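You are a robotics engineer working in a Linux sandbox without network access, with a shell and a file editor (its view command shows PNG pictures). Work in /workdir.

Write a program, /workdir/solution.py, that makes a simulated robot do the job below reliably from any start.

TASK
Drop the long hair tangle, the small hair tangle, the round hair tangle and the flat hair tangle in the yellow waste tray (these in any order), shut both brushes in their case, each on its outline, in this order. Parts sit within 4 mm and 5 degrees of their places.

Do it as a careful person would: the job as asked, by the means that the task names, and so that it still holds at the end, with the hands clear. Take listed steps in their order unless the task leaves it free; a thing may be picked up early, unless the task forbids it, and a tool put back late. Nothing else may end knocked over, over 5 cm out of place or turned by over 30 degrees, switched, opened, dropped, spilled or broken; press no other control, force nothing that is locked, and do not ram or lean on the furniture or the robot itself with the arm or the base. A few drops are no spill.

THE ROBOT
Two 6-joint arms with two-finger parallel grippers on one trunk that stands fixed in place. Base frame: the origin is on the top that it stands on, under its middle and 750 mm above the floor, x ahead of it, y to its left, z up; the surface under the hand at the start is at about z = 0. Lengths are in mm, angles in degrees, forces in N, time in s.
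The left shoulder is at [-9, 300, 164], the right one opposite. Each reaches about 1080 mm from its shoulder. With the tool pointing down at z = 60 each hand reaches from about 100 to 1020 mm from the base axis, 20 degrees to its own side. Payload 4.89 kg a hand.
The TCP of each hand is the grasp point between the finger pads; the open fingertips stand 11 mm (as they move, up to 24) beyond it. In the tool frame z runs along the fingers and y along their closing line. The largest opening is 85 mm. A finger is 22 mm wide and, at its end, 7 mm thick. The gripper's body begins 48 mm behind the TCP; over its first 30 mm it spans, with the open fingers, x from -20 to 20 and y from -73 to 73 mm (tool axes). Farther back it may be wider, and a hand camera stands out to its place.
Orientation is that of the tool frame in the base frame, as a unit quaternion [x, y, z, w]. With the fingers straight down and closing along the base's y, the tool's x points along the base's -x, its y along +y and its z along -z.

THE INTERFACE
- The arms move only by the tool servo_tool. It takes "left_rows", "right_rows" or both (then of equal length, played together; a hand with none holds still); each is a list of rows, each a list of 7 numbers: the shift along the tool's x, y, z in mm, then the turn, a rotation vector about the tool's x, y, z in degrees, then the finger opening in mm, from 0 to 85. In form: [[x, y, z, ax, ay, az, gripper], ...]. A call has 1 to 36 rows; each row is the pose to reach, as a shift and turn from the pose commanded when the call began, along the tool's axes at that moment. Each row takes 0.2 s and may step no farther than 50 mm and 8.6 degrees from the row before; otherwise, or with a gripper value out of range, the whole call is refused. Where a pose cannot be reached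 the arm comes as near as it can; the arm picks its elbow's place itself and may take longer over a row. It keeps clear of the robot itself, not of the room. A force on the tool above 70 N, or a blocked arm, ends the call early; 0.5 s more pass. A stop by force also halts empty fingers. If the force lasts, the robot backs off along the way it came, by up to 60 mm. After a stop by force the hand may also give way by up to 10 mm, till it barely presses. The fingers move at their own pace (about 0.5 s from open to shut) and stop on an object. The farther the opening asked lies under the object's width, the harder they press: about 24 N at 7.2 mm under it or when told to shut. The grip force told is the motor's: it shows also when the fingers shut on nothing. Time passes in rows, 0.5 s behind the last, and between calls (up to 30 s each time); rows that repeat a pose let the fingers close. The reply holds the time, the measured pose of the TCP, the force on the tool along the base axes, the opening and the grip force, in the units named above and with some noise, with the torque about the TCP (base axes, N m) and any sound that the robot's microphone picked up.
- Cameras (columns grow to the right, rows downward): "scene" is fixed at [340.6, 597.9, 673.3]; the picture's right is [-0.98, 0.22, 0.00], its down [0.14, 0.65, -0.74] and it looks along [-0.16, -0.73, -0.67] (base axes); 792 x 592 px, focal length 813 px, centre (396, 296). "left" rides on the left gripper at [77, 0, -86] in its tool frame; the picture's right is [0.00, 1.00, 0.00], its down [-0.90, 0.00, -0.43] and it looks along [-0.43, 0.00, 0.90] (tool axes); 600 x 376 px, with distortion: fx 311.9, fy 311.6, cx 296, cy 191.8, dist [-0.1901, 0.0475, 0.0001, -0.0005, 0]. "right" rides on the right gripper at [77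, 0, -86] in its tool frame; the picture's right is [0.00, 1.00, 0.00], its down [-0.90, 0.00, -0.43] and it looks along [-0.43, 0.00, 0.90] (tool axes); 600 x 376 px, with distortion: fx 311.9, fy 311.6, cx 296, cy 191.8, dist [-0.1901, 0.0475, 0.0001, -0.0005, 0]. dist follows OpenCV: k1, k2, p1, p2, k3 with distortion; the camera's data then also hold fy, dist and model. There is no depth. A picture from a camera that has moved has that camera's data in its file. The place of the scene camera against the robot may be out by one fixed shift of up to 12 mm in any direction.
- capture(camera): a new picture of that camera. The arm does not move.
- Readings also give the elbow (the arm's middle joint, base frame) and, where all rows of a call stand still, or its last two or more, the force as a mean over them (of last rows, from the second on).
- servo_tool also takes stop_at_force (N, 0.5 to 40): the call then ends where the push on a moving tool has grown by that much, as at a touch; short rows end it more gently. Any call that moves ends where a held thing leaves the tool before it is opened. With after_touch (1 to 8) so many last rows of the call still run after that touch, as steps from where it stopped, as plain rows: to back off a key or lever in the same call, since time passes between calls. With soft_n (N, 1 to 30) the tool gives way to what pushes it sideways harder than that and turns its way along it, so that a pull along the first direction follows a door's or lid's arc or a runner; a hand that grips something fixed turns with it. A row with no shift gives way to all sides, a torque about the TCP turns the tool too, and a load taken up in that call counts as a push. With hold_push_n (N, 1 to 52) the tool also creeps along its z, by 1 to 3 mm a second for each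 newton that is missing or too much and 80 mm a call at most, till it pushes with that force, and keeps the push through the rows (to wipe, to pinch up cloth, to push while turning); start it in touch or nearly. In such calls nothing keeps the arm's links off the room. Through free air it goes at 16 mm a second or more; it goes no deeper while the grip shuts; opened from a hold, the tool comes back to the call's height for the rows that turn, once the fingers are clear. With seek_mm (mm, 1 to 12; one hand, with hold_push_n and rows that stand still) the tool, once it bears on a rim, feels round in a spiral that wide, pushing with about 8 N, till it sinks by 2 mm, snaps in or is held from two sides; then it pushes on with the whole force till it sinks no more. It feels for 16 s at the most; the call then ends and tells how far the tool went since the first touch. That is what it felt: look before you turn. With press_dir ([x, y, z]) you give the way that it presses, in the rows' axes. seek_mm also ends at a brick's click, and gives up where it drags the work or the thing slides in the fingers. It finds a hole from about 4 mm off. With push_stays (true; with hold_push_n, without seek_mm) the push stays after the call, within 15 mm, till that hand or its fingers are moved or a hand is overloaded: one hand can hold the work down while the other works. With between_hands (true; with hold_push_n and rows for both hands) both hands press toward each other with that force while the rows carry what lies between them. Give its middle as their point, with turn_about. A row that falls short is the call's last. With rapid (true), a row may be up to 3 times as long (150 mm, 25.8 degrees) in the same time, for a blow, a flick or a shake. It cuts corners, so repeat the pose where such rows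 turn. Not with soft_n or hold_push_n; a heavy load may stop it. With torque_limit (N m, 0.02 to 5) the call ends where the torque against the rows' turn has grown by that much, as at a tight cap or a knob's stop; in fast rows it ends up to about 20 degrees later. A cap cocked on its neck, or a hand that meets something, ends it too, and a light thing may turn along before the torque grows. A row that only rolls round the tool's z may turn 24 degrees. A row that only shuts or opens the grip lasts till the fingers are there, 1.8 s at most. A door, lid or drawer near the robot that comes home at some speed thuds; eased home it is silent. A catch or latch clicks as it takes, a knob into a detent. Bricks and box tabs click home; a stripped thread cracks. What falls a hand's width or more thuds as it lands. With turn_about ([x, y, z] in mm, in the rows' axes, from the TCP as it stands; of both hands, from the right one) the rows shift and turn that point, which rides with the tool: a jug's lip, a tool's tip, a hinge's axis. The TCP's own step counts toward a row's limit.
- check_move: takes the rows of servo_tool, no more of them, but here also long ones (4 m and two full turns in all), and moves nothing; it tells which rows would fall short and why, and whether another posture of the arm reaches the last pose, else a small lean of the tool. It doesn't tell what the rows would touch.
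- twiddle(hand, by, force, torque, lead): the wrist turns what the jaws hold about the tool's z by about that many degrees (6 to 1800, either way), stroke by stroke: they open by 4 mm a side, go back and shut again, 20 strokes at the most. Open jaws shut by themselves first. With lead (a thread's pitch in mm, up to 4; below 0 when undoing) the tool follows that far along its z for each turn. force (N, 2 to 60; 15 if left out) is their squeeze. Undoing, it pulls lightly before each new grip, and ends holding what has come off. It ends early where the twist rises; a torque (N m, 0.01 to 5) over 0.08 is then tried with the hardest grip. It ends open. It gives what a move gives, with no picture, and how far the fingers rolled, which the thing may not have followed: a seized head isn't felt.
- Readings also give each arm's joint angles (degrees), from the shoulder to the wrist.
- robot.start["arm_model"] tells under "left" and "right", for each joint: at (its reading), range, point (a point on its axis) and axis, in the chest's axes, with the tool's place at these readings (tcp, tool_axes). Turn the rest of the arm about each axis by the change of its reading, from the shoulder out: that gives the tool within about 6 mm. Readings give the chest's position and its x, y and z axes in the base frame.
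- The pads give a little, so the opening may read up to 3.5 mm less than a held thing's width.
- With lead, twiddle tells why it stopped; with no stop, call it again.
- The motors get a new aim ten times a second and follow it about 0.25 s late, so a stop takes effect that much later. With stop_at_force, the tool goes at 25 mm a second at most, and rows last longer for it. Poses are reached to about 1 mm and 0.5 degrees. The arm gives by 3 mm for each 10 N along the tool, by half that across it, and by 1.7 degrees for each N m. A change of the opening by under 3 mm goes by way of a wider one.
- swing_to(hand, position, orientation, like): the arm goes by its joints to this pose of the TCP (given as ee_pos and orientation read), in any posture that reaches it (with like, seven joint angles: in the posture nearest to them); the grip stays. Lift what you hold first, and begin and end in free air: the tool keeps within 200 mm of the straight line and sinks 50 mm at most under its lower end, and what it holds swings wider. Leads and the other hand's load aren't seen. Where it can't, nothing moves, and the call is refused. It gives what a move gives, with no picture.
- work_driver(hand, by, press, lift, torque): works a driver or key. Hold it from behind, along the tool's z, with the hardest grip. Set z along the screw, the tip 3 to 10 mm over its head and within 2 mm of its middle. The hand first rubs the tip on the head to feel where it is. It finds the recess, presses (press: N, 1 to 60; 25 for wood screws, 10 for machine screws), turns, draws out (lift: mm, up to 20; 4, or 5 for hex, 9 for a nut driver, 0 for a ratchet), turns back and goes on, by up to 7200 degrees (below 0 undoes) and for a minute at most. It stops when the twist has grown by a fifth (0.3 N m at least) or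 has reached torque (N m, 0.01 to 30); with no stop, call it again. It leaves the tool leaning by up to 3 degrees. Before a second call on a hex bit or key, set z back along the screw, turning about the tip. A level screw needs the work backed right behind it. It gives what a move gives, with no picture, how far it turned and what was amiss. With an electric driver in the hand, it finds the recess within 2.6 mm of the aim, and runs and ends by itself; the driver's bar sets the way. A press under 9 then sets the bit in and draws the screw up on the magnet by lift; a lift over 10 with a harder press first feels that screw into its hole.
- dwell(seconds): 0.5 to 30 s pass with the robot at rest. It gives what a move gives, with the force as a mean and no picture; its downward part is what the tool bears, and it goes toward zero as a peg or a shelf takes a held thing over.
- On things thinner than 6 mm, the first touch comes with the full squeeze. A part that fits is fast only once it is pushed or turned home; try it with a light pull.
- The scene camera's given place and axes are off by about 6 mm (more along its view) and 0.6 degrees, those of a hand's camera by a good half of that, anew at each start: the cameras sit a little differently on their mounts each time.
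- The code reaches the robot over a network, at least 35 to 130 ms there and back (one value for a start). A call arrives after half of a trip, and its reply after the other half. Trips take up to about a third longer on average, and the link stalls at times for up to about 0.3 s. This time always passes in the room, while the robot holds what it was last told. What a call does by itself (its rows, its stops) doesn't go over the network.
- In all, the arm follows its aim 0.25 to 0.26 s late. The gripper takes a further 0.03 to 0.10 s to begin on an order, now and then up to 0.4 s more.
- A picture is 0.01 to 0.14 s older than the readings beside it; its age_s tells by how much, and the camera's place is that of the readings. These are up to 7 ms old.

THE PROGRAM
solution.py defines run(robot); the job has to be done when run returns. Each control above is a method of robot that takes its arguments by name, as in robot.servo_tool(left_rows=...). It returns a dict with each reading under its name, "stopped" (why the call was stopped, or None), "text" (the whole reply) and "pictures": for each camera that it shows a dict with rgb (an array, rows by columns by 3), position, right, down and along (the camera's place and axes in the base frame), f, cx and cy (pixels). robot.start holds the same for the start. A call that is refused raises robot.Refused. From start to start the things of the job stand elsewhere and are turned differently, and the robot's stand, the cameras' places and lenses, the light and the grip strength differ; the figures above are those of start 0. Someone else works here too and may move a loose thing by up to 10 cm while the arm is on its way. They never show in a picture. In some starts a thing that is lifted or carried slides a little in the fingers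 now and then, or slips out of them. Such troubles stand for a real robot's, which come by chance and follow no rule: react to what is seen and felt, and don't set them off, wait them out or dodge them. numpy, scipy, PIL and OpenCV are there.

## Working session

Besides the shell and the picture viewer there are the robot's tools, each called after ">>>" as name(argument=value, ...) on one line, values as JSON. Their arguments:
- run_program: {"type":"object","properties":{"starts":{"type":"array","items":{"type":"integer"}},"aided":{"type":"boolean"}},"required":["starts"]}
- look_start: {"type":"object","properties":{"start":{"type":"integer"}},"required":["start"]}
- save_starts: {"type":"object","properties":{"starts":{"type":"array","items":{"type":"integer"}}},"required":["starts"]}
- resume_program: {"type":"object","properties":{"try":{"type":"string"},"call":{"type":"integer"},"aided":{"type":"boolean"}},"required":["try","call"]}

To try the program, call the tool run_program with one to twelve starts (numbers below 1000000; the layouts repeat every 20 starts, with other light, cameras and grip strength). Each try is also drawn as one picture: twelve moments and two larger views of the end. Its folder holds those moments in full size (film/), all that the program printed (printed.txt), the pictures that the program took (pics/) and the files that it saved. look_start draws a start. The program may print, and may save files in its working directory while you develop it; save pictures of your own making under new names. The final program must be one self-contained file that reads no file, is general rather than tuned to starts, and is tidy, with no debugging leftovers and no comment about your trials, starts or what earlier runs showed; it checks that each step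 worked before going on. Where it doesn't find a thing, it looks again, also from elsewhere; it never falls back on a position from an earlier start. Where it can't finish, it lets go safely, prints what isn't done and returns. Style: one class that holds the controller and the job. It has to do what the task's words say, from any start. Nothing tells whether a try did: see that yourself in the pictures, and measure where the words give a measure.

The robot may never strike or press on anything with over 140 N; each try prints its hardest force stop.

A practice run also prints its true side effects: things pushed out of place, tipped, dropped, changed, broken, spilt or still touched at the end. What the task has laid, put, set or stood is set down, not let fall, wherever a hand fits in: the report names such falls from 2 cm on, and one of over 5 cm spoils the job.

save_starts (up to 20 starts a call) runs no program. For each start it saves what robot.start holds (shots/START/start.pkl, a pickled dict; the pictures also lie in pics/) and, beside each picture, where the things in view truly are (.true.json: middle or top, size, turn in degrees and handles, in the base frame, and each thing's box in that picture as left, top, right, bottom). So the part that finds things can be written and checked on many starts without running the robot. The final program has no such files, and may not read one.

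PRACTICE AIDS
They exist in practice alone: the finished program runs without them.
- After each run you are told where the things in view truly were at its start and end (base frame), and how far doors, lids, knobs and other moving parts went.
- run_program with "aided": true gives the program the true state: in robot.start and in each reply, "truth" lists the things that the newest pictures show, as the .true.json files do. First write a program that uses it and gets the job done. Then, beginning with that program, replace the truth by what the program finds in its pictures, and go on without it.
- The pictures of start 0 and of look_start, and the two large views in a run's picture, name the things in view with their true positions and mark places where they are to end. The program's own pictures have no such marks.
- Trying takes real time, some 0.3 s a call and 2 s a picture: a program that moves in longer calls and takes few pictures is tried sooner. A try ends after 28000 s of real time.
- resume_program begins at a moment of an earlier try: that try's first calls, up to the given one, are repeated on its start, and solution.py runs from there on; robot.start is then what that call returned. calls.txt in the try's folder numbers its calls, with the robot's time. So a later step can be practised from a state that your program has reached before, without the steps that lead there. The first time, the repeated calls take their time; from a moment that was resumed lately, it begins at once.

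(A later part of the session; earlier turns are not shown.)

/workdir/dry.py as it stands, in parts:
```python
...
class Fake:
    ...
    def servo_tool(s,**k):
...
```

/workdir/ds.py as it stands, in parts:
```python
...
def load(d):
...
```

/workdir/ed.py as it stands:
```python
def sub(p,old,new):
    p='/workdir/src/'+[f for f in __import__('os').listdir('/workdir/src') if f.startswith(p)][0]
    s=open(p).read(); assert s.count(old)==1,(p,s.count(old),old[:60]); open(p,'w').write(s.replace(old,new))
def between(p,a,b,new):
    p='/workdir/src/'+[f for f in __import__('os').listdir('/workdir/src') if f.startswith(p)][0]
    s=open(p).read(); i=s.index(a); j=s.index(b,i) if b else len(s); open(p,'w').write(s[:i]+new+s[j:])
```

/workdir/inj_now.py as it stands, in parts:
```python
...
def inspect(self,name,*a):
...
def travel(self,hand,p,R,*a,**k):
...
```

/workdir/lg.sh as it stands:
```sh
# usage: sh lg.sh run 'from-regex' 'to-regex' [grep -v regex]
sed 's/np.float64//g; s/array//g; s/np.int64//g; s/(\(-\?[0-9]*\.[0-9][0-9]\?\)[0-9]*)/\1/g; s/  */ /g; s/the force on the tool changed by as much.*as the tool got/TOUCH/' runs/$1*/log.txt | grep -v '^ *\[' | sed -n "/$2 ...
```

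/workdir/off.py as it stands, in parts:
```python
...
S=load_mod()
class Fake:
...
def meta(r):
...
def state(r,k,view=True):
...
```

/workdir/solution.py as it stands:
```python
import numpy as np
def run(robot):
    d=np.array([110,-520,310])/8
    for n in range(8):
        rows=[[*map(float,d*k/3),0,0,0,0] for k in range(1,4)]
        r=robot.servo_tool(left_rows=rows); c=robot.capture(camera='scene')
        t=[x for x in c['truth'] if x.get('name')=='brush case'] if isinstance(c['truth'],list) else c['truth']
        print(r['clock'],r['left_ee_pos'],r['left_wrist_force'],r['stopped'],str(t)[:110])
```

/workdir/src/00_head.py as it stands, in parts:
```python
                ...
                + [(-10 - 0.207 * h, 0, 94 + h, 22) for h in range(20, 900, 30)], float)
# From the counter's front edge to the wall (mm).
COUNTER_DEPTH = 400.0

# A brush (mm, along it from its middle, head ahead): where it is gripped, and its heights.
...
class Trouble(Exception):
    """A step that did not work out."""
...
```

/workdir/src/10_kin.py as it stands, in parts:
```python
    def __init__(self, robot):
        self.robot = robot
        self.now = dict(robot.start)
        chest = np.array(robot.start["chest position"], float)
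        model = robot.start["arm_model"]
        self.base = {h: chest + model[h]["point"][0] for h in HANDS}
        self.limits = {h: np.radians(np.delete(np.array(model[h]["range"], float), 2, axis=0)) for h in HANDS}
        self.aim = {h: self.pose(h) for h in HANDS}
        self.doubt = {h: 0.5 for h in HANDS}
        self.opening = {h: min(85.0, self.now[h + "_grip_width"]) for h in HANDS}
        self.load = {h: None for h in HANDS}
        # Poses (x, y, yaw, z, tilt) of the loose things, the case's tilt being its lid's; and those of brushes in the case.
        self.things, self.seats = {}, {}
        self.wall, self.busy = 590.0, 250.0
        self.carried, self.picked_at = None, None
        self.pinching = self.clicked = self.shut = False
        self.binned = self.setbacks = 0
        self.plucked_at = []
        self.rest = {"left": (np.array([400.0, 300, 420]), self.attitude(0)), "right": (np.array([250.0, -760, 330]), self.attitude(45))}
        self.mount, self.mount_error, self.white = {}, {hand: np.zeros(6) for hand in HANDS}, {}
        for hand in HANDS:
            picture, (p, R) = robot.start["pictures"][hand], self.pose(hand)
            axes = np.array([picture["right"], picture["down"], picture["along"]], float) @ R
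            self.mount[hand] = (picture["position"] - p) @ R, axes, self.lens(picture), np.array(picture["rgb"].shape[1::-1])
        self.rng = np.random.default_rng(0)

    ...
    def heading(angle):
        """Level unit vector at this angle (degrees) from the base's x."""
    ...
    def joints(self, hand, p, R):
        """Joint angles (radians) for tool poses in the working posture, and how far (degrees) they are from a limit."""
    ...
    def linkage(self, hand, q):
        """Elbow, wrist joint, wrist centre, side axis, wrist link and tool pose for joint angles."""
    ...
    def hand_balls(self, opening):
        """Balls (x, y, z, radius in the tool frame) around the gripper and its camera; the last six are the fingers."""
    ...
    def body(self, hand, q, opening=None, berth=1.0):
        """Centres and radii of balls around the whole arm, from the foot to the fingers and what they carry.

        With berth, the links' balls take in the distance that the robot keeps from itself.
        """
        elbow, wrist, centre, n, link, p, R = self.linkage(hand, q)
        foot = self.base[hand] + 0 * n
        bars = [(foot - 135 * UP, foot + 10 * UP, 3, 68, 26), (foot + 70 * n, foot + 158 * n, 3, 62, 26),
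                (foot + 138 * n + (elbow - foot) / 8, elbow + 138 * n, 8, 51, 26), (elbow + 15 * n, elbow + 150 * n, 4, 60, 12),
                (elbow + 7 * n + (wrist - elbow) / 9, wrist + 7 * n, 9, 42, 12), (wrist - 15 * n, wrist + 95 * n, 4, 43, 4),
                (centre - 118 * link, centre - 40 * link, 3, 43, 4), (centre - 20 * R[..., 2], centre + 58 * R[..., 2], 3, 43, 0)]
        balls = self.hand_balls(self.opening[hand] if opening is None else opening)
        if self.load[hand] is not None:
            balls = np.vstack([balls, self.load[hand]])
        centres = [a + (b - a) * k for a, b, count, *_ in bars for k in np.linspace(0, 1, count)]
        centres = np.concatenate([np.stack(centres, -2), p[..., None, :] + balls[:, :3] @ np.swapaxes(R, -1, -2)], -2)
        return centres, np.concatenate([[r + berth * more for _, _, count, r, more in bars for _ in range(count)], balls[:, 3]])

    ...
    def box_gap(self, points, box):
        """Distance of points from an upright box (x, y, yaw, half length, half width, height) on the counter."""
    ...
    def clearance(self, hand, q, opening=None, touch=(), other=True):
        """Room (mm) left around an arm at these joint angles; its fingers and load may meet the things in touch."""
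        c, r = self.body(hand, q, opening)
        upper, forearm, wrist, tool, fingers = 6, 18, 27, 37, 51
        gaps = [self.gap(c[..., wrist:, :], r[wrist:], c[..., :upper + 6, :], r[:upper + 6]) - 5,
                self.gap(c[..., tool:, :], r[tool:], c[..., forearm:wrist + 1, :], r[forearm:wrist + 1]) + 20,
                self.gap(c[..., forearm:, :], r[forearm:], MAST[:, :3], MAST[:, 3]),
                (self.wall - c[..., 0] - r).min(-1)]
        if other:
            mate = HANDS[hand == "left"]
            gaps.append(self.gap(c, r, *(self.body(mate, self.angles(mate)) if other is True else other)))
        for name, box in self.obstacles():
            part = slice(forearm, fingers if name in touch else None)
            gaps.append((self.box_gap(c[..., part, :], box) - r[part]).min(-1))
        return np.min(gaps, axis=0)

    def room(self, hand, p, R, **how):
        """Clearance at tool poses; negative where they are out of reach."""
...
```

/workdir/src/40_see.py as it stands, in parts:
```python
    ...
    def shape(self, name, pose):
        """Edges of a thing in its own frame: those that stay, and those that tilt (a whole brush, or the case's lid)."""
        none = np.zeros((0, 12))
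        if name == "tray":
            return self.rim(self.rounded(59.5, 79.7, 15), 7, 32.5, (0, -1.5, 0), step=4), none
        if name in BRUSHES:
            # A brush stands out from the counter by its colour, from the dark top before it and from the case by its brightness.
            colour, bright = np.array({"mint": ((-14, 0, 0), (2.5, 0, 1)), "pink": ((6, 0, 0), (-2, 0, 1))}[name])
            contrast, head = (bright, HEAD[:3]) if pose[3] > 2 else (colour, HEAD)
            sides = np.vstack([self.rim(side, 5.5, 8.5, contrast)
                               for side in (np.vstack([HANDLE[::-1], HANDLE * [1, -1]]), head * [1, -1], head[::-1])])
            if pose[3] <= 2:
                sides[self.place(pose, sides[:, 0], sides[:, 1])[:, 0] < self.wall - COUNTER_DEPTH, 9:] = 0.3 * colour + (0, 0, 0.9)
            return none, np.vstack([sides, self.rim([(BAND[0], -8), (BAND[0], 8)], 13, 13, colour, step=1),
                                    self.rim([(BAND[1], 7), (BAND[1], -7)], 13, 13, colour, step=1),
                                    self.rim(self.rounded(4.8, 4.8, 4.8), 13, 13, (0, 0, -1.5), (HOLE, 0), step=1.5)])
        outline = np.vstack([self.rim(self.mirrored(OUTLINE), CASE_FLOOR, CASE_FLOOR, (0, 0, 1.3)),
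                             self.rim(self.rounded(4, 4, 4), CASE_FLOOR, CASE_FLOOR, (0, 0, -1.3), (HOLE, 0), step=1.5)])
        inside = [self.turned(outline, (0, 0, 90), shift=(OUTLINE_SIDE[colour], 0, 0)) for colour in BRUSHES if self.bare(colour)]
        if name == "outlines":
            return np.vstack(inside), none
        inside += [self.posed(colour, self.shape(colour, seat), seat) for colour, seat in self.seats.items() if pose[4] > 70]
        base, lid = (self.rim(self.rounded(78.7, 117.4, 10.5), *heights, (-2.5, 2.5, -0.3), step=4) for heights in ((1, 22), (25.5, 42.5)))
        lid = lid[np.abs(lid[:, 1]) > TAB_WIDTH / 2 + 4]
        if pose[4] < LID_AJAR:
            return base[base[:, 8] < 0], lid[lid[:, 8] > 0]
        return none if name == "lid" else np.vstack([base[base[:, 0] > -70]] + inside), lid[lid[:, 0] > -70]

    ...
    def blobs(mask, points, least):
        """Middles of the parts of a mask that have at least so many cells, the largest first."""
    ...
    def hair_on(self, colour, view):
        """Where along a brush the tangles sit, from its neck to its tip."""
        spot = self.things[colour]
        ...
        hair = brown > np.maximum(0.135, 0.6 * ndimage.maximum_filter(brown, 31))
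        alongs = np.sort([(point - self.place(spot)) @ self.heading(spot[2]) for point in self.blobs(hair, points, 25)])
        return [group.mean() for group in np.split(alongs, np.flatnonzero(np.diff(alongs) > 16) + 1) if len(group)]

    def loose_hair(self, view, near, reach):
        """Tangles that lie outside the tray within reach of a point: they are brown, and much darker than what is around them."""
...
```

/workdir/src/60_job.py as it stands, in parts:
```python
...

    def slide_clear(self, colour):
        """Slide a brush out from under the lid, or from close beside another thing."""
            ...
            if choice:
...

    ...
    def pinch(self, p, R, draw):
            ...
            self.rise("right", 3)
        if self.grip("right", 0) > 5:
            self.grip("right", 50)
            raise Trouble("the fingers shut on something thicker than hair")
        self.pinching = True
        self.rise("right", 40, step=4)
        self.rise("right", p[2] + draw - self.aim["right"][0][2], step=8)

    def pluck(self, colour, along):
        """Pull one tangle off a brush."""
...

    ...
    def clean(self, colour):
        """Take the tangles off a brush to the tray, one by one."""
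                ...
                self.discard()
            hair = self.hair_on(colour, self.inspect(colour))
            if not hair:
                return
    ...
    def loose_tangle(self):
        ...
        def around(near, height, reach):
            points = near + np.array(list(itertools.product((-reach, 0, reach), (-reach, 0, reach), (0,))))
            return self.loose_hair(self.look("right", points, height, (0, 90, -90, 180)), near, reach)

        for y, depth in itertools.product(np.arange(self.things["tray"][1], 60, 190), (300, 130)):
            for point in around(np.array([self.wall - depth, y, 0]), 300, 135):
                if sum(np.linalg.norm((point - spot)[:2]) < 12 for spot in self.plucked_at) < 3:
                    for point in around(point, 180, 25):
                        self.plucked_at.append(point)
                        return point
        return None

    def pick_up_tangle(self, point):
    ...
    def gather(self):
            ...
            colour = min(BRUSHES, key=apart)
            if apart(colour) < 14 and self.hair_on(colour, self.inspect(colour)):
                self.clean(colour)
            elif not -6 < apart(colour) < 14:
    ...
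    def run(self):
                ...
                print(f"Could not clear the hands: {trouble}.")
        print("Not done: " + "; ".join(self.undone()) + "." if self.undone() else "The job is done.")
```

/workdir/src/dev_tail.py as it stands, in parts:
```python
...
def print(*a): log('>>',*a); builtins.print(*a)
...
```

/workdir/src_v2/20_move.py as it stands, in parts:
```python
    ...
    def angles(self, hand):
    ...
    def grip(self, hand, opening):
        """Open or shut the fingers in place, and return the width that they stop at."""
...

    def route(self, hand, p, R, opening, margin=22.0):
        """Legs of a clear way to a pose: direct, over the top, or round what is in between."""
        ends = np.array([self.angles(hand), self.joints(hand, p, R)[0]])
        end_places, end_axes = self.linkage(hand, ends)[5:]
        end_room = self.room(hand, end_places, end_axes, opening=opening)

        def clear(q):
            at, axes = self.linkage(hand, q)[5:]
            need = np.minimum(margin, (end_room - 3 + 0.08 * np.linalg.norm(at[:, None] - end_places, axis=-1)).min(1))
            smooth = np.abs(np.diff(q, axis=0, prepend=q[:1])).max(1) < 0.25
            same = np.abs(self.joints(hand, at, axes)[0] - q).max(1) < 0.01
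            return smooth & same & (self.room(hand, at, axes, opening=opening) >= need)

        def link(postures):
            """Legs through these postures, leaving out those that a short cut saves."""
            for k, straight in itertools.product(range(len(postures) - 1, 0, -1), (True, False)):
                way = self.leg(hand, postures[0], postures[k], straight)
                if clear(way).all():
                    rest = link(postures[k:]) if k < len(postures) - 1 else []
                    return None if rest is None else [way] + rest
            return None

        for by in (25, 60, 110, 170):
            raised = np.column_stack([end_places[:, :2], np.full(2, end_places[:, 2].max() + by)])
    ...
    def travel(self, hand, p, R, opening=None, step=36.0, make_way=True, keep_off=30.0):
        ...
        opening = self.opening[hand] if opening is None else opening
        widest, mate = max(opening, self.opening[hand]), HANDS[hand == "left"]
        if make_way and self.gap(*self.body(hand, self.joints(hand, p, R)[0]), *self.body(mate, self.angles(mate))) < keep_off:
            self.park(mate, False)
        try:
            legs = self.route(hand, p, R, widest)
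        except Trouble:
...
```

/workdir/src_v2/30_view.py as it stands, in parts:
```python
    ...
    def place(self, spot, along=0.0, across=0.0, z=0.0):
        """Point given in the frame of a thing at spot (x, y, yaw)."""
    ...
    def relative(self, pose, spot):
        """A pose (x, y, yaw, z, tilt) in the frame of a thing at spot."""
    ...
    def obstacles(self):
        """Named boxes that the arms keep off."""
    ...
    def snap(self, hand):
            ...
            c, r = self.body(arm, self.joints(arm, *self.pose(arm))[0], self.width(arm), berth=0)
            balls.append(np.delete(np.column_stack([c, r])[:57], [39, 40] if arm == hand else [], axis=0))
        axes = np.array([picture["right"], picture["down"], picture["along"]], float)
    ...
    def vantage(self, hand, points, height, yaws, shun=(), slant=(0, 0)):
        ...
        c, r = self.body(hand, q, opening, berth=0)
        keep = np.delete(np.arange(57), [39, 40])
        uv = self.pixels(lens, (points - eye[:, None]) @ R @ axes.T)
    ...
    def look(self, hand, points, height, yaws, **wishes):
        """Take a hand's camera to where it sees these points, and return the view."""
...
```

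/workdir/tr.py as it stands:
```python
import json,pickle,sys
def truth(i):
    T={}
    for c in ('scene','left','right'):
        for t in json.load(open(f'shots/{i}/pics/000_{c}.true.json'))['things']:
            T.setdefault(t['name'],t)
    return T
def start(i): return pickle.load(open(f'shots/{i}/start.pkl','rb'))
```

>>> resume_program(try="025_start60005", call=65, aided=true)

```text
start 60005: the program ran to its end; ended at 173 s after 16 calls; force stops 0; side effects: none; picture: runs/029_start60005/film.png
truly, at the start (base frame, mm): long hair tangle middle [358.0, -526.0, 32.0]; waste tray top [432.0, -685.0, 4.0], turned -115.0 degrees; small hair tangle middle [399.0, -537.0, 32.0]; round hair tangle middle [433.0, -388.0, 32.0]; flat hair tangle middle [394.0, -396.0, 32.0]; brush case middle [284.0, -186.0, 12.0], turned -28.0 degrees; mint hairbrush middle [354.0, -399.0, 14.0], turned 7.0 degrees; pink hairbrush middle [313.0, -524.0, 14.0], turned -8.0 degrees; yellow waste tray middle [432.0, -685.0, 18.0], turned -115.0 degrees; old toothbrush middle [260.0, 115.0, 8.0], turned -10.0 degrees; lilac hairbrush middle [306.0, 260.0, 14.0], turned 3.0 degrees
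truly, at the end (base frame, mm): long hair tangle middle [358.0, -526.0, 32.0]; waste tray top [432.0, -685.0, 4.0], turned -115.0 degrees; small hair tangle middle [399.0, -537.0, 32.0]; round hair tangle middle [426.0, -512.0, 5.0]; flat hair tangle middle [395.0, -396.0, 32.0]; brush case middle [284.0, -186.0, 12.0], turned -28.0 degrees; mint hairbrush middle [354.0, -399.0, 14.0], turned 7.0 degrees; pink hairbrush middle [313.0, -524.0, 14.0], turned -8.0 degrees; brush case lid middle [138.0, -110.0, 15.0], turned to 176.0 degrees (shut 0.0, open 176.0); yellow waste tray middle [432.0, -685.0, 18.0], turned -115.0 degrees; old toothbrush middle [260.0, 115.0, 8.0], turned -10.0 degrees; brush-cleaning rake middle [251.0, 180.0, 7.0], turned 10.0 degrees
truly, parts that move: spray bottle trigger turns from 0 (shut) to 20 (open) degrees: -0 at the start, -0 to -0 on the way, -0 at the end; brush case lid turns from 0 (shut) to 176 (open) degrees: 176 at the start, 176 to 176 on the way, 176 at the end; hair dryer switch slides from 0 (shut) to 24 (open) mm: -0 at the start, -0 to -0 on the way, -0 at the end
163.7 [386.1, 234.1, 379.8] [-0.3, 0.6, -0.7] None [{'name': 'brush case', 'centre': [284.0, -186.0, 12.0], 'size': [158.0, 236.0, 24.0], 'yaw': -28.0, 'tilt': 0
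165.0 [372.9, 169.1, 340.0] [0.2, -0.2, 0.2] None [{'name': 'brush case', 'centre': [284.0, -186.0, 12.0], 'size': [158.0, 236.0, 24.0], 'yaw': -28.0, 'tilt': 0
166.2 [357.7, 103.3, 301.8] [-0.1, -0.1, 0.5] None [{'name': 'brush case', 'centre': [284.0, -186.0, 12.0], 'size': [158.0, 236.0, 24.0], 'yaw': -28.0, 'tilt': 0
167.6 [343.3, 38.9, 262.8] [0.2, -0.1, 0.2] None [{'name': 'brush case', 'centre': [284.0, -186.0, 12.0], 'size': [158.0, 236.0, 24.0], 'yaw': -28.0, 'tilt': 0
168.8 [330.3, -25.4, 225.5] [-0.1, -0.2, 0.2] None [{'name': 'brush case', 'centre': [284.0, -186.0, 12.0], 'size': [158.0, 236.0, 24.0], 'yaw': -28.0, 'tilt': 0
170.1 [317.4, -91.2, 185.9] [-1.2, -0.3, -0.3] None [{'name': 'brush case', 'centre': [284.0, -186.0, 12.0], 'size': [158.0, 236.0, 24.0], 'yaw': -28.0, 'tilt': 0
171.4 [303.3, -156.3, 145.9] [-0.2, -0.7, 0.1] None [{'name': 'brush case', 'centre': [284.0, -186.0, 12.0], 'size': [158.0, 236.0, 24.0], 'yaw': -28.0, 'tilt': 0
172.7 [289.5, -220.4, 108.0] [-1.2, -0.4, 0.2] None [{'name': 'brush case', 'centre': [284.0, -186.0, 12.0], 'size': [158.0, 236.0, 24.0], 'yaw': -28.0, 'tilt': 0
```

```bash
cd /workdir && ls runs/027_start60005 runs/027_start60005/film runs/025_start60005/film; cat runs/027_start60005/calls.txt | tail -3; sh lg.sh 025_start60005 'survey' 'pinch.*zzz' 'agree|fit|unmoved' | sed -n 1,75p | grep -v "pic \|search"
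```

```text
runs/025_start60005/film:
00_0s.png
01_33s.png
02_54s.png
03_82s.png
04_112s.png
05_147s.png
06_181s.png
07_253s.png
08_321s.png
09_404s.png
10_477s.png
11_577s.png

runs/027_start60005:
calls.txt
film
film.png
printed.txt
solution.py

runs/027_start60005/film:
00_158s.png
01_158s.png
02_158s.png
03_170s.png
04_170s.png
05_170s.png
06_170s.png
07_170s.png
08_170s.png
09_170s.png
10_170s.png
11_170s.png
64 158.5 s capture
65 162.5 s servo_tool
66 170.0 s servo_tool
0 survey
14 calibrate left
39 calibrate right
54 inspect mint
 hair_on mint -> [41.17, 78.83]
57 pluck mint 78.83076923076926
 play clean/pluck/hold_down left None off [-0.52 0.58 -4.75] w 0.0 
79 pinch [ 432.77 -389.43 52. ] [[ 0.99 0.12 0. ]
 play clean/pluck/pinch/move right None off [0.13 0.23 0.7 ] w 50.2 
 play clean/pluck/pinch/move right None off [0.73 0.13 0. ] w 50.2 
 grip right -> 2.8
 grip right -> 25.6
 grip right -> 0.1
>> INJ hair dropped at [ 437. -513. 202.]
>> Setback: injected: held thing left.
107 back_off
107 survey
 grip right -> 26.2
 grip right -> 0.2
>> INJ hair dropped at [ 385. -550. 383.]
140 discard
 play clean/discard/discard/move right None off [ 0.23 0.04 -0.2 ] w 0.2 
 grip right -> 25.9
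 hair_in_tray -> 0
153 inspect tray
 hair_in_tray -> 0
155 inspect mint
 hair_on mint -> [40.94]
158 pluck mint 40.94871794871788
 play clean/pluck/hold_down left None off [ 0.37 -0.2 -5.35] w 0.0 
175 pinch [ 394.41 -392.08 52. ] [[ 0.99 0.13 0. ]
 play clean/pluck/pinch/move right None off [-0.91 0.18 0.5 ] w 50.0 
 play clean/pluck/pinch/move right None off [-0.61 -0.12 0.1 ] w 50.0 
 grip right -> 0.4
195 discard
 play clean/discard/discard/move right None off [ 0.7 -0.05 -0.5 ] w 0.4 
 grip right -> 26.3
 hair_in_tray -> 178
208 inspect mint
 hair_on mint -> []
214 inspect pink
 hair_on pink -> [44.84, 85.97, 104.49]
216 lay_elsewhere pink
216 carry pink [ 441. -525. 0. 0. 0.] ('right', 0, -12, -13.0)
```

```bash
cd /workdir && cat > troute.py <<'E'
from off import *
b,_=state('025_start60005',17,False); M=meta('025_start60005')[18]
b.aim['right']=M['pose']['right']; b.opening['right']=50
print('end room',b.room('left',*M['pose']['left'],opening=85), M['pose']['left'][1].round(2))
def play(hand,poses,*a,**k):
    global P; P=list(poses)
b.play=play
for seed in range(40):
    b.rng=np.random.default_rng(seed)
    b.travel('left',*M['pose']['left'],0,keep_off=8)
    p=np.array([x[0] for x in P]); R=np.array([x[1] for x in P]); q=b.joints('left',p,R)[0]
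    c,r=b.body('left',q,0,berth=0)
    g=np.min([(b.box_gap(c,box)-r).min(1) for n,box in b.obstacles() if n=='case'],axis=0)
    print(seed,len(P),'least',g.min().round(),p[g.argmin()].round(),'xmin',p[:,0].min().round(),'zmin',p[:,2].min().round())
E
timeout 550 python troute.py
```

```text
end room 21.95228821227184 [[ 0.   -1.    0.  ]
 [-0.75 -0.   -0.67]
 [ 0.67  0.   -0.75]]
0 30 least 26.0 [ 290. -330.   72.] xmin 274.0 zmin 54.0
1 29 least 25.0 [ 292. -339.   68.] xmin 270.0 zmin 68.0
2 31 least 22.0 [ 288. -322.   70.] xmin 271.0 zmin 65.0
3 34 least 44.0 [ 284. -335.   90.] xmin 275.0 zmin 90.0
4 30 least 14.0 [ 286. -299.   62.] xmin 275.0 zmin 62.0
5 28 least 20.0 [ 287. -326.   66.] xmin 275.0 zmin 47.0
6 28 least 15.0 [ 289. -325.   62.] xmin 275.0 zmin 45.0
7 29 least 21.0 [ 284. -326.   67.] xmin 275.0 zmin 53.0
8 30 least 18.0 [ 291. -327.   65.] xmin 274.0 zmin 54.0
9 30 least 27.0 [ 294. -331.   73.] xmin 275.0 zmin 52.0
10 30 least 22.0 [ 280. -330.   66.] xmin 270.0 zmin 59.0
11 33 least 30.0 [ 266. -324.   74.] xmin 264.0 zmin 54.0
12 33 least 51.0 [ 271. -344.   90.] xmin 269.0 zmin 85.0
13 38 least 12.0 [ 307. -327.   59.] xmin 248.0 zmin 55.0
14 32 least 25.0 [ 282. -335.   67.] xmin 273.0 zmin 65.0
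15 30 least 20.0 [ 292. -328.   67.] xmin 275.0 zmin 45.0
16 28 least 8.0 [ 291. -331.   53.] xmin 275.0 zmin 48.0
17 27 least 17.0 [ 282. -331.   61.] xmin 275.0 zmin 55.0
18 31 least 21.0 [ 287. -329.   68.] xmin 269.0 zmin 62.0
19 34 least 60.0 [ 282. -350.  100.] xmin 275.0 zmin 97.0
20 31 least 11.0 [ 291. -333.   54.] xmin 275.0 zmin 49.0
21 29 least 13.0 [ 301. -334.   57.] xmin 273.0 zmin 51.0
22 30 least 17.0 [ 283. -328.   64.] xmin 275.0 zmin 60.0
23 29 least 24.0 [ 283. -328.   69.] xmin 275.0 zmin 52.0
24 29 least 21.0 [ 284. -327.   68.] xmin 275.0 zmin 48.0
25 28 least 22.0 [ 293. -320.   70.] xmin 275.0 zmin 45.0
26 30 least 20.0 [ 298. -338.   62.] xmin 275.0 zmin 56.0
27 31 least 25.0 [ 291. -326.   73.] xmin 270.0 zmin 57.0
28 28 least 14.0 [ 289. -324.   62.] xmin 275.0 zmin 43.0
29 30 least 14.0 [ 287. -334.   58.] xmin 275.0 zmin 47.0
30 35 least 30.0 [ 272. -326.   76.] xmin 270.0 zmin 71.0
31 35 least 60.0 [ 275. -344.  102.] xmin 273.0 zmin 93.0
32 36 least 11.0 [ 299. -334.   56.] xmin 261.0 zmin 50.0
33 33 least 46.0 [ 279. -330.   93.] xmin 275.0 zmin 93.0
34 31 least 10.0 [ 279. -329.   53.] xmin 275.0 zmin 53.0
35 35 least 11.0 [ 291. -228.   60.] xmin 270.0 zmin 60.0
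36 38 least 41.0 [ 286. -338.   87.] xmin 267.0 zmin 54.0
37 28 least 13.0 [ 288. -331.   58.] xmin 275.0 zmin 53.0
38 30 least 18.0 [ 292. -326.   64.] xmin 270.0 zmin 44.0
39 39 least 40.0 [ 280. -347.   79.] xmin 270.0 zmin 64.0
```

```bash
cd /workdir && python - <<'E'
from off import *
from scipy.spatial.transform import Rotation
b,_=state('025_start60005',17,False); M=meta('025_start60005')[18]
b.aim['right']=M['pose']['right']; b.opening['right']=50
p0,R0=b.aim['left']
def play(hand,poses,*a,**k):
    global P; P=list(poses)
b.play=play; b.rng=np.random.default_rng(31)
b.travel('left',*M['pose']['left'],0,keep_off=8)
rows=[[*map(float,(R0.T@(p-p0)).round(2)),*map(float,Rotation.from_matrix(R0.T@R).as_rotvec(degrees=True).round(2)),0] for p,R in P]
open('solution.py','w').write(f'''def run(robot):
    r=robot.servo_tool(left_rows={rows}); print(r['left_ee_pos'],r['stopped'],r['clock'])
''')
E
```

```text
(no output)
```

>>> resume_program(try="025_start60005", call=65)

```text
start 60005: the program ran to its end; ended at 170 s after 1 calls; force stops 0; side effects: none; picture: runs/030_start60005/film.png
truly, at the start (base frame, mm): long hair tangle middle [358.0, -526.0, 32.0]; waste tray top [432.0, -685.0, 4.0], turned -115.0 degrees; small hair tangle middle [399.0, -537.0, 32.0]; round hair tangle middle [433.0, -388.0, 32.0]; flat hair tangle middle [394.0, -396.0, 32.0]; brush case middle [284.0, -186.0, 12.0], turned -28.0 degrees; mint hairbrush middle [354.0, -399.0, 14.0], turned 7.0 degrees; pink hairbrush middle [313.0, -524.0, 14.0], turned -8.0 degrees; yellow waste tray middle [432.0, -685.0, 18.0], turned -115.0 degrees; old toothbrush middle [260.0, 115.0, 8.0], turned -10.0 degrees; lilac hairbrush middle [306.0, 260.0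, 14.0], turned 3.0 degrees
truly, at the end (base frame, mm): long hair tangle middle [358.0, -526.0, 32.0]; waste tray top [432.0, -685.0, 4.0], turned -115.0 degrees; small hair tangle middle [399.0, -537.0, 32.0]; round hair tangle middle [426.0, -512.0, 5.0]; flat hair tangle middle [395.0, -396.0, 32.0]; brush case middle [284.0, -186.0, 12.0], turned -28.0 degrees; mint hairbrush middle [354.0, -399.0, 14.0], turned 7.0 degrees; pink hairbrush middle [313.0, -524.0, 14.0], turned -8.0 degrees; yellow waste tray middle [432.0, -685.0, 18.0], turned -115.0 degrees; brush case lid middle [138.0, -110.0, 15.0], turned to 176.0 degrees (shut 0.0, open 176.0)
truly, parts that move: spray bottle trigger turns from 0 (shut) to 20 (open) degrees: -0 at the start, -0 to -0 on the way, -0 at the end; brush case lid turns from 0 (shut) to 176 (open) degrees: 176 at the start, 176 to 176 on the way, 176 at the end; hair dryer switch slides from 0 (shut) to 24 (open) mm: -0 at the start, -0 to -0 on the way, -0 at the end
[276.0, -397.8, 92.6] None 170.1
```

```bash
cd /workdir && nproc && cat > troute.py <<'E'
import os; os.environ['OMP_NUM_THREADS']=os.environ['OPENBLAS_NUM_THREADS']='1'
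from off import *
from multiprocessing import Pool
def one(seed):
    b,_=state('025_start60005',17,False); M=meta('025_start60005')[18]
    b.aim['right']=M['pose']['right']; b.opening['right']=50
    out=[]
    b.play=lambda hand,poses,*a,**k: out.append((hand,list(poses)))
    b.rng=np.random.default_rng(seed)
    b.travel('left',*M['pose']['left'],0,keep_off=8)
    P=out[-1][1]
    p=np.array([x[0] for x in P]); R=np.array([x[1] for x in P]); q=b.joints('left',p,R)[0]
    c,r=b.body('left',q,0,berth=0)
    g=np.min([(b.box_gap(c,box)-r).min(1) for n,box in b.obstacles() if n=='case'],axis=0)
    return (seed,len(out),len(P),g.min().round(),p[g.argmin()].round(),p[:,0].min().round(),p[:,2].min().round()),p
with Pool(os.cpu_count()) as pool: res=pool.map(one,range(500))
pickle.dump(res,open('v/routes.pkl','wb'))
for r,_ in sorted(res,key=lambda r:r[0][5])[:10]: print(r)
print()
for r,_ in sorted(res,key=lambda r:r[0][3])[:10]: print(r)
print(np.bincount([r[2] for r,_ in res]))
E
timeout 570 python troute.py
```

```text
2
```

```bash
cd /workdir && cat > solution.py <<'E'
def run(robot):
    print(robot.start['text']); print(list(robot.start))
E
```

```text
(no output)
```

>>> resume_program(try="025_start60005", call=66)

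```text
start 60005: the program ran to its end; ended at 170 s after 0 calls; force stops 0; side effects: none; picture: runs/031_start60005/film.png
truly, at the start (base frame, mm): long hair tangle middle [358.0, -526.0, 32.0]; waste tray top [432.0, -685.0, 4.0], turned -115.0 degrees; small hair tangle middle [399.0, -537.0, 32.0]; round hair tangle middle [433.0, -388.0, 32.0]; flat hair tangle middle [394.0, -396.0, 32.0]; brush case middle [284.0, -186.0, 12.0], turned -28.0 degrees; mint hairbrush middle [354.0, -399.0, 14.0], turned 7.0 degrees; pink hairbrush middle [313.0, -524.0, 14.0], turned -8.0 degrees; yellow waste tray middle [432.0, -685.0, 18.0], turned -115.0 degrees; old toothbrush middle [260.0, 115.0, 8.0], turned -10.0 degrees; lilac hairbrush middle [306.0, 260.0, 14.0], turned 3.0 degrees
truly, at the end (base frame, mm): long hair tangle middle [358.0, -526.0, 32.0]; waste tray top [432.0, -685.0, 4.0], turned -115.0 degrees; small hair tangle middle [399.0, -537.0, 32.0]; round hair tangle middle [426.0, -512.0, 5.0]; flat hair tangle middle [395.0, -396.0, 32.0]; brush case middle [378.0, -183.0, 12.0], turned -15.0 degrees; mint hairbrush middle [354.0, -399.0, 14.0], turned 7.0 degrees; pink hairbrush middle [313.0, -524.0, 14.0], turned -8.0 degrees; brush case lid middle [219.0, -141.0, 15.0], turned to 176.0 degrees (shut 0.0, open 176.0); yellow waste tray middle [432.0, -685.0, 18.0], turned -115.0 degrees
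truly, parts that move: spray bottle trigger turns from 0 (shut) to 20 (open) degrees: -0 at the start, -0 to -0 on the way, -0 at the end; brush case lid turns from 0 (shut) to 176 (open) degrees: 176 at the start, 176 to 176 on the way, 176 at the end; hair dryer switch slides from 0 (shut) to 24 (open) mm: -0 at the start, -0 to -0 on the way, -0 at the end
clock: 170.0
left_ee_pos: [274.8, -399.5, 96.7]
left_orientation: [0.661, -0.66, 0.251, 0.254]
left_wrist_force: [-0.2, 0.5, 0.5]
left_moment: [0.0, 0.0, -0.05]
left_grip_width: 0.5
left_gripper_force: 21.6
left_joint angles: [60.7, 44.7, 0.0, 85.1, 167.8, 70.8, 157.5]
left_elbow: [201.0, 157.7, 463.4]
right_ee_pos: [394.8, -391.9, 126.9]
right_orientation: [0.998, 0.063, 0.0, 0.001]
right_wrist_force: [-0.1, -0.3, 0.9]
right_moment: [0.01, -0.02, 0.02]
right_grip_width: 49.9
right_gripper_force: 0.1
right_joint angles: [-18.6, -17.7, 0.0, 138.4, 120.8, 90.1, 154.2]
right_elbow: [-61.4, -370.9, 567.7]
left joints allow a turn about the tool's z of: [80.0, -10.0]
chest position: [0.1, -0.0, 164.0]
chest axes: [[1.0, 0.0, 0.0], [0.0, 1.0, 0.0], [0.0, 0.0, 1.0]]
['stopped', 'text', 'clock', 'left_ee_pos', 'left_orientation', 'left_wrist_force', 'left_moment', 'left_grip_width', 'left_gripper_force', 'left_joint angles', 'left_elbow', 'right_ee_pos', 'right_orientation', 'right_wrist_force', 'right_moment', 'right_grip_width', 'right_gripper_force', 'right_joint angles', 'right_elbow', "left joints allow a turn about the tool's z of", 'chest position', 'chest axes', 'pictures', 'arm_model']
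```

```bash
cd /workdir && sed -i 's/range(500)/range(40,240)/' troute.py && (timeout 1500 python troute.py > v/troute.txt 2>&1 &) ; cat dry.py; head -30 feas.py
```

```text
"""kinematic dry run with a fake robot"""
import sys,time,numpy as np,importlib,io,contextlib,copy
from scipy.spatial.transform import Rotation as Rot
from tr import *
import solution as S
class Fake:
    def __init__(s,i):
        s.start=start(i); s.T=truth(i)
        if 'yellow waste tray' not in s.T: s.T['yellow waste tray']=dict(name='yellow waste tray',centre={7:[325,-610,18],12:[440,-700,18]}[i],yaw=-80)
        s.start['truth']=list(s.T.values()); s.now=dict(s.start); s.t=0; s.n=0
        s.P={h:(np.array(s.start[h+'_ee_pos']),Rot.from_quat(s.start[h+'_orientation']).as_matrix()) for h in S.HANDS}
    def capture(s,camera): return {**s.now,'truth':list(s.T.values()),'pictures':s.start['pictures']}
    def dwell(s,seconds): return s.now
    def servo_tool(s,**k):
        h='left' if 'left_rows' in k else 'right'; rows=np.array(k[h+'_rows']); s.n+=1; s.t+=len(rows)*.2+.6
        prev=np.zeros(7)
        for r in rows:
            assert np.linalg.norm(r[:3]-prev[:3])<50,('step',r,prev); assert np.degrees((Rot.from_rotvec(prev[3:6],degrees=True).inv()*Rot.from_rotvec(r[3:6],degrees=True)).magnitude())<8.6; prev=r
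        p,R=s.P[h]; p=p+R@r[:3]; R=R@Rot.from_rotvec(r[3:6],degrees=True).as_matrix()
        if 'hold_push_n' in k: p=p-[0,0,5]
        s.P[h]=(p,R); w=r[6]; f=sys._getframe(); names=[]
        while f: names.append(f.f_code.co_name); f=f.f_back
        j=s.job
        if 'take_hold' in names and w==0:
            f=sys._getframe()
            while f.f_code.co_name!='take_hold': f=f.f_back
            s.w=f.f_locals['width']
        if ('take_hold' in names or j.carried) and w==0: w=s.w
        if 'swing_lid' in names and w==41: w=44
        if 'pinch' in names and 'grip' in names:
            n=min((n for n in s.T if 'tangle' in n),key=lambda n:np.linalg.norm(np.array(s.T[n]['centre'])-p)); s.T[n]={**s.T[n],'centre':[0,-2000,0]}
        if j.carried and 'let_go' in names and 'grip' in names and 'back_off' not in names:
            f=sys._getframe()
            g=j.things[j.carried]; n=j.NAMES[j.carried]; o=[*s.T[n]['centre'][:2],s.T[n]['yaw']]
            for m,t in s.T.items():
                if 'tangle' in m:
                    d=np.array(t['centre'])-j.place(o); a=d@j.heading(o[2])
                    if 10<a<115 and abs(d@j.heading(o[2]+90))<15: s.T[m]={**t,'centre':list(j.place(g,a,0,32))}
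            s.T[n]={**s.T[n],'centre':[g[0],g[1],14],'yaw':g[2]}
        s.now={**s.now,h+'_ee_pos':list(p),h+'_orientation':list(Rot.from_matrix(R).as_quat()),h+'_grip_width':w,'stopped':None,'clock':s.t}; s.now.pop('truth',None)
        return s.now
S.pickle.dump=lambda *a:None
for i in map(int,sys.argv[1:]):
    r=Fake(i); b=S.BrushJob(r); r.job=b; t0=time.time(); o=io.StringIO()
    try:
        with contextlib.redirect_stdout(o): b.run()
        res='ok'
    except S.Trouble as e:
        import traceback; res=str(e)+str([f.name+str(f.lineno) for f in traceback.extract_tb(e.__traceback__)][1:])
    print(i,res,'calls',r.n,'t',round(r.t),'cpu',round(time.time()-t0),[l[:120] for l in o.getvalue().split('\n') if l.startswith(('shift','lid','grip','Setb'))])
import numpy as np,time,itertools
from tr import *
exec(open('src/00_head.py').read()+open('src/10_kin.py').read()+open('src/20_move.py').read()+open('src/dev_base.py').read())
EDGE=[205,230,200,250,205,245,240,235,255,255,205,245,235,245,245,240,250,245,255,255]
class Fake:
    def __init__(s,i): s.start=start(i)
def plan(b,name,c,yaw,verbose=True):
    u=b.heading(yaw); best=None
    A,L,Tw=np.array(list(itertools.product((-80,-62,-45),(15,30,42,55),range(-180,180,15)))).T
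    R=b.attitude(Tw+180,L,Tw); p=c+A[:,None]*u+13.5*UP-24*R[...,2]+11*R[...,0]
    ql,sl=b.joints('left',p,R); rl=b.room('left',p,R,opening=0,touch=(name,'counter'),other=False)
    ok=np.where(rl>5)[0]
    if not len(ok): return -99,'left cannot'
    cl,rr=b.body('left',ql[ok],0); tot=np.full(len(ok),99.); solo=[]
    for a in (42,85):
        opts=[]; so=[]
        for y,ln in itertools.product((0,180,20,-20,160,200),(0,)):
            R2=b.attitude(yaw+y,ln,yaw); p2=c+a*u+28.5*UP-24*R2[:,2]
            r0=b.room('right',p2,R2,opening=50,touch=(name,'counter'),other=False); so.append(r0)
            cr,r2=b.body('right',b.joints('right',p2,R2)[0],50)
            opts.append(np.minimum(r0,b.gap(cl,rr,cr,r2)))
        tot=np.minimum(tot,np.max(opts,0)); solo.append(round(max(so)))
    tot=np.minimum(tot,rl[ok]); k=tot.argmax(); j=ok[k]
    return tot[k],(A[j],L[j],Tw[j],'n',(tot>12).sum(),'rsolo',solo,'l',round(rl[j]))
if __name__=='__main__':
  for i in range(20):
    b=BrushJob(Fake(i)); b.T=truth(i); b.wall=EDGE[i]+390
    for n in ('mint hairbrush','pink hairbrush'):
        t=b.T[n]; c=np.array([*t['centre'][:2],0.]); t0=time.time()
        r=plan(b,n,c,t['yaw']); print(i,n[:4],t['centre'][:2],round(r[0]),*[x if isinstance(x,(str,list)) else int(x) for x in (r[1] if not isinstance(r[1],str) else [r[1]])])
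```

```bash
cd /workdir && cat > dry2.py <<'E'
"""kinematic dry run with a world model; usage: python dry2.py MOVE(0/1) seed layouts..."""
import os; os.environ['OMP_NUM_THREADS']=os.environ['OPENBLAS_NUM_THREADS']='1'
import sys,time,io,contextlib
from off import *
from scipy.spatial.transform import Rotation as Rot
RUNS={0:'025_start60000',1:'019_start21',2:'019_start22',3:'019_start23',**{k:f'020_start{1000+k}' for k in range(4,12)},**{k:f'021_start{50000+k}' for k in range(12,20)}}
def names():
    f=sys._getframe(1); n=[]
    while f: n.append(f.f_code.co_name); f=f.f_back
    return n
class Dry(S.BrushJob):
    def __init__(s,lay):
        super().__init__(Fake(lay)); M=[m for m in meta(RUNS[lay]) if m['tag'].startswith('clean')][0]
        s.W={k:v.copy() for k,v in M['things'].items()}; s.true_wall=M['wall']; s.hair={'mint':[41,80],'pink':[44,87]}; s.t=0; s.least=(99,''); s.notes=[]; s.plan_t=0; s.low=(999,'')
    def snap(s,hand): return dict(camera=hand)
    def counter_edge(s,v): return s.true_wall-400
    def search(s,name,*a): return [tuple(s.W[name][:3])]
    def fit(s,name,views,pose,*a,**k):
        if name==s.carried: return pose,200,1
        return s.W['case' if name=='outlines' else name].copy(),1000,1
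    def agreement(s,name,views,pose,*a): return 200,float(np.abs(s.W['case' if name=='lid' else name]-pose)[:3].max()<5)
    def hair_on(s,c,v): return list(s.hair[c])
    def hair_in_tray(s,v): return 100
    def pluck(s,c,a): super().pluck(c,a); s.hair[c].pop()
    def let_go(s,hand): s.W[s.carried]=s.things[s.carried].copy(); s.notes.append([n for n in names() if n in('slide_clear','lay_elsewhere','stow')][0][:3]); super().let_go(hand)
    def swing_lid(s,corner,ends): super().swing_lid(corner,ends); s.W['case']=s.things['case'].copy(); s.clicked=True
    def take_hold(s,c,hand,*g): s.w=S.GRIP_WIDTH[g[-1]]; super().take_hold(c,hand,*g)
    def route(s,*a,**k):
        t=time.process_time()
        try: return super().route(*a,**k)
        finally: s.plan_t=max(s.plan_t,time.process_time()-t)
    def play(s,hand,poses,openings=None,**o):
        poses=list(poses); w=s.opening[hand] if openings is None else list(openings)[-1]; n=names(); prev=s.aim[hand]
        for p,R in poses:
            assert np.linalg.norm(p-prev[0])<50 and np.degrees(Rot.from_matrix(prev[1].T@R).magnitude())<8.6,n; prev=p,R
        if n[1]=='travel':
            q=s.joints(hand,np.array([x[0] for x in poses]),np.array([x[1] for x in poses]))[0]; c,r=s.body(hand,q,w,berth=0)
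            g=min((s.box_gap(c[:,18:],box)-r[18:]).min() for k,box in s.obstacles() if k!='counter'); s.least=min(s.least,(round(g),n[2]))
        p,R=poses[-1]
        if 'hold_push_n' in o: p=p-5*S.UP
        s.t+=0.2*len(poses)+0.6; s.aim[hand]=p,R; s.opening[hand]=w
        if w==0 and (('take_hold' in n and 'travel' not in n) or s.load[hand] is not None): w=s.w
        if 'swing_lid' in n and w==41: w=44
        s.now.update({hand+'_ee_pos':p,hand+'_orientation':Rot.from_matrix(R).as_quat(),hand+'_grip_width':w})
    def shove(s,rng):
        s.things,s.wall,s.busy=s.W,s.true_wall,1e4; busy=s.place(s.W['case'],[80,80,-250,-250],[118,-118,118,-118])[:,1].max()
        while True:
            n=rng.choice(['case','case','tray','mint','pink']); old=s.W[n].copy(); d=np.append(s.heading(rng.uniform(0,360))[:2]*rng.uniform(50,100),(rng.uniform(-20,20),0,0)); s.W[n]=old+d
            ext={'case':((-250,80),(-118,118)),'tray':((-60,60),(-80,80))}.get(n,((-112,112),(-20,20)))
            pts=s.place(s.W[n],*np.meshgrid(np.linspace(*ext[0],15),np.linspace(*ext[1],9))).reshape(-1,3)
            if pts[:,0].max()<s.wall-10 and pts[:,1].max()<busy+50 and np.hypot(pts[:,0],pts[:,1]).min()>80 and np.hypot(pts[:,0],abs(pts[:,1])-300).min()>110 and s.W[n][0]>s.wall-400 and all(s.box_gap(pts,b).min()>5 for k,b in s.obstacles() if k not in(n,'counter')): break
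            s.W[n]=old
        s.things={}; s.busy=250; return f'{n} {d[:3].round()} -> {s.W[n][:3].round()}'
def one(a):
    lay,move,seed=a; b=Dry(lay); what=b.shove(np.random.default_rng(100*seed+lay)) if move else ''; b.rng=np.random.default_rng(seed); t0=time.process_time(); o=io.StringIO()
    with contextlib.redirect_stdout(o): b.run()
    return f'{lay} s{seed} {what} t {b.t:.0f} cpu {time.process_time()-t0:.0f} route {b.plan_t:.1f} least {b.least} {" ".join(b.notes)} | '+' '.join(dict.fromkeys(o.getvalue().replace('The job is done.','ok').split('\n')))[:260]
if __name__=='__main__':
    from multiprocessing import Pool
    jobs=[(l,int(sys.argv[1]),int(s)) for s in sys.argv[2].split(',') for l in (list(map(int,sys.argv[3:])) or range(20))]
    with Pool(2) as pool:
        for r in pool.imap(one,jobs): print(r,flush=True)
E
sleep 200; cat v/troute.txt
```

```text
(no output)
```

```bash
cd /workdir && cat v/troute.txt; pgrep -f troute | wc -l; sleep 240; cat v/troute.txt
```

```text
4
```

```bash
cd /workdir && python - <<'E'
from ed import *
sub('10','''        With berth, the links' balls take in the distance that the robot keeps from itself.
''','''        With berth, the links' balls take in the distance that the robot keeps from itself. Several openings give the hand at each.
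''')
sub('10','''        balls = self.hand_balls(self.opening[hand] if opening is None else opening)
''','''        balls = np.vstack([self.hand_balls(each) for each in np.unique(self.opening[hand] if opening is None else opening)])
''')
between('20','    def route(','        def link(postures):','''    def route(self, hand, p, R, opening, margin=22.0):
        """Legs of a clear way to a pose: direct, over the top, or round what is in between.

        Away from its ends, the way also leads above all that may have been moved on the counter; only a brush is carried low.
        """
        def height(q):
            c, r = self.body(hand, q, opening)
            return (c[..., 2] - r)[..., FOREARM:].min(-1)

        ends = np.array([self.angles(hand), self.joints(hand, p, R)[0]])
        end_places, end_axes = self.linkage(hand, ends)[5:]
        end_room, end_height = self.room(hand, end_places, end_axes, opening=opening), height(ends)
        cruise = CRUISE if self.load[hand] is None else 0.0

        def clear(q):
            at, axes = self.linkage(hand, q)[5:]
            far = np.linalg.norm(at[:, None] - end_places, axis=-1)
            roomy = self.room(hand, at, axes, opening=opening) >= np.minimum(margin, (end_room - 3 + 0.08 * far).min(1))
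            high = height(q) >= np.minimum(cruise, (end_height - 6 + 0.1 * far).min(1))
            smooth = np.abs(np.diff(q, axis=0, prepend=q[:1])).max(1) < 0.25
            return roomy & high & smooth & (np.abs(self.joints(hand, at, axes)[0] - q).max(1) < 0.01)

''')
sub('20','''        widest, mate = max(opening, self.opening[hand]), HANDS[hand == "left"]
''','''        openings, mate = (opening, self.opening[hand]), HANDS[hand == "left"]
''')
s=open('src/20_move.py').read().replace('self.route(hand, p, R, widest)','self.route(hand, p, R, openings)'); open('src/20_move.py','w').write(s)
sub('00','''# From the counter's front edge to the wall (mm).
COUNTER_DEPTH = 400.0
''','''# Where the parts of an arm begin in its list of balls, the two balls round its camera, and how many there are without a load.
UPPER_ARM, FOREARM, WRIST_LINK, GRIPPER, FINGERS, CAMERA, BALLS = 6, 18, 27, 37, 51, [39, 40], 57
# From the counter's front edge to the wall, and the height that an empty hand travels above (mm).
COUNTER_DEPTH, CRUISE = 400.0, 65.0
''')
between('10','''        upper, forearm, wrist, tool, fingers = 6''','''        if other:''','''        gaps = [self.gap(c[..., WRIST_LINK:, :], r[WRIST_LINK:], c[..., :UPPER_ARM + 6, :], r[:UPPER_ARM + 6]) - 5,
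                self.gap(c[..., GRIPPER:, :], r[GRIPPER:], c[..., FOREARM:WRIST_LINK + 1, :], r[FOREARM:WRIST_LINK + 1]) + 20,
                self.gap(c[..., FOREARM:, :], r[FOREARM:], MAST[:, :3], MAST[:, 3]),
                (self.wall - c[..., 0] - r).min(-1)]
''')
sub('10','part = slice(forearm, fingers if name in touch else None)','part = slice(FOREARM, FINGERS if name in touch else None)')
sub('30','[:57], [39, 40] if arm == hand else []','[:BALLS], CAMERA if arm == hand else []')
sub('30','keep = np.delete(np.arange(57), [39, 40])','keep = np.delete(np.arange(BALLS), CAMERA)')
between('40','''        alongs = np.sort([(point''','''        return [group.mean()''','''        places = [self.relative((*point[:2], 0), spot) for point in self.blobs(hair, points, 25)]
        alongs = np.sort([along for along, across, _ in places if along < 108 and abs(across) < 16])
''')
E
cat v/troute.txt; grep -h "hair_on" runs/0{19,20,21}*/log.txt | sed 's/np.float64//g' | grep -o '[0-9]*\.[0-9]' | sort -n | awk '{printf "%d ", $1}' | fold -w 200
```

```text
38 39 39 39 39 39 39 40 40 40 40 40 41 41 41 41 41 41 41 41 41 41 41 41 41 41 41 41 41 41 41 41 41 41 41 41 41 41 41 42 42 42 42 42 43 43 43 43 43 43 43 43 43 44 44 44 44 44 44 44 44 44 44 44 44 44 44
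 44 44 44 44 44 44 44 45 45 45 45 45 45 45 45 45 45 45 68 75 75 75 76 77 77 77 77 77 77 77 77 77 77 77 78 78 78 78 78 78 78 79 79 84 85 85 85 85 85 86 86 86 86 86 86 86 86 86 86 86 86 86 87 87 
```

```bash
cd /workdir && python - <<'E'
from ed import *
sub('40','along < 108 and','along < 100 and')
sub('60','''        self.pinching = True
''','''        self.pinching = True
        self.pinched_at.append(p)
''')
sub('00','self.plucked_at = []','self.pinched_at = []')
sub('60','''    def pluck(self, colour, along):''','''    def worth_pinching(self, point):
        """What still looks like hair after several pinches is left alone."""
        return sum(np.linalg.norm((point - spot)[:2]) < 12 for spot in self.pinched_at) < 4

    def hair_to_pluck(self, colour):
        """Look at a brush, and return where along it there are tangles to pluck."""
        alongs = self.hair_on(colour, self.inspect(colour))
        return [along for along in alongs if self.worth_pinching(self.place(self.things[colour], along))]

    def pluck(self, colour, along):''')
sub('60','''            hair = self.hair_on(colour, self.inspect(colour))
            if not hair:''','''            hair = self.hair_to_pluck(colour)
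            if not hair:''')
sub('60','''self.hair_on(colour, self.inspect(colour)):
                self.clean(colour)''','''self.hair_to_pluck(colour):
                self.clean(colour)''')
sub('60','''            for point in around(np.array([self.wall - depth, y, 0]), 300, 135):
                if sum(np.linalg.norm((point - spot)[:2]) < 12 for spot in self.plucked_at) < 3:
                    for point in around(point, 180, 25):
                        self.plucked_at.append(point)
                        return point
        return None
''','''            for point in around(np.array([self.wall - depth, y, 0]), 300, 135):
                for tangle in around(point, 180, 25):
                    return tangle
        return None
''')
sub('60','''            return self.loose_hair(self.look("right", points, height, (0, 90, -90, 180)), near, reach)
''','''            return list(filter(self.worth_pinching, self.loose_hair(self.look("right", points, height, (0, 90, -90, 180)), near, reach)))
''')
sub('60','''        if self.grip("right", 0) > 5:
            self.grip("right", 50)
            raise Trouble("the fingers shut on something thicker than hair")
        self.pinching = True
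        self.pinched_at.append(p)
''','''        self.pinched_at.append(p)
        if self.grip("right", 0) > 5:
            self.grip("right", 50)
            raise Trouble("the fingers shut on something thicker than hair")
        self.pinching = True
''')
E
sleep 120; cat v/troute.txt; pgrep -f troute | wc -l; uptime
```

```text
4
 01:02:07 up  9:13,  0 users,  load average: 2.01, 1.98, 1.62Traceback (most recent call last):
  File "<stdin>", line 7, in <module>
  File "/workdir/ed.py", line 3, in sub
    s=open(p).read(); assert s.count(old)==1,(p,s.count(old),old[:60]); open(p,'w').write(s.replace(old,new))
                             ^^^^^^^^^^^^^^^
AssertionError: ('/workdir/src/00_head.py', 0, 'self.plucked_at = []')
```

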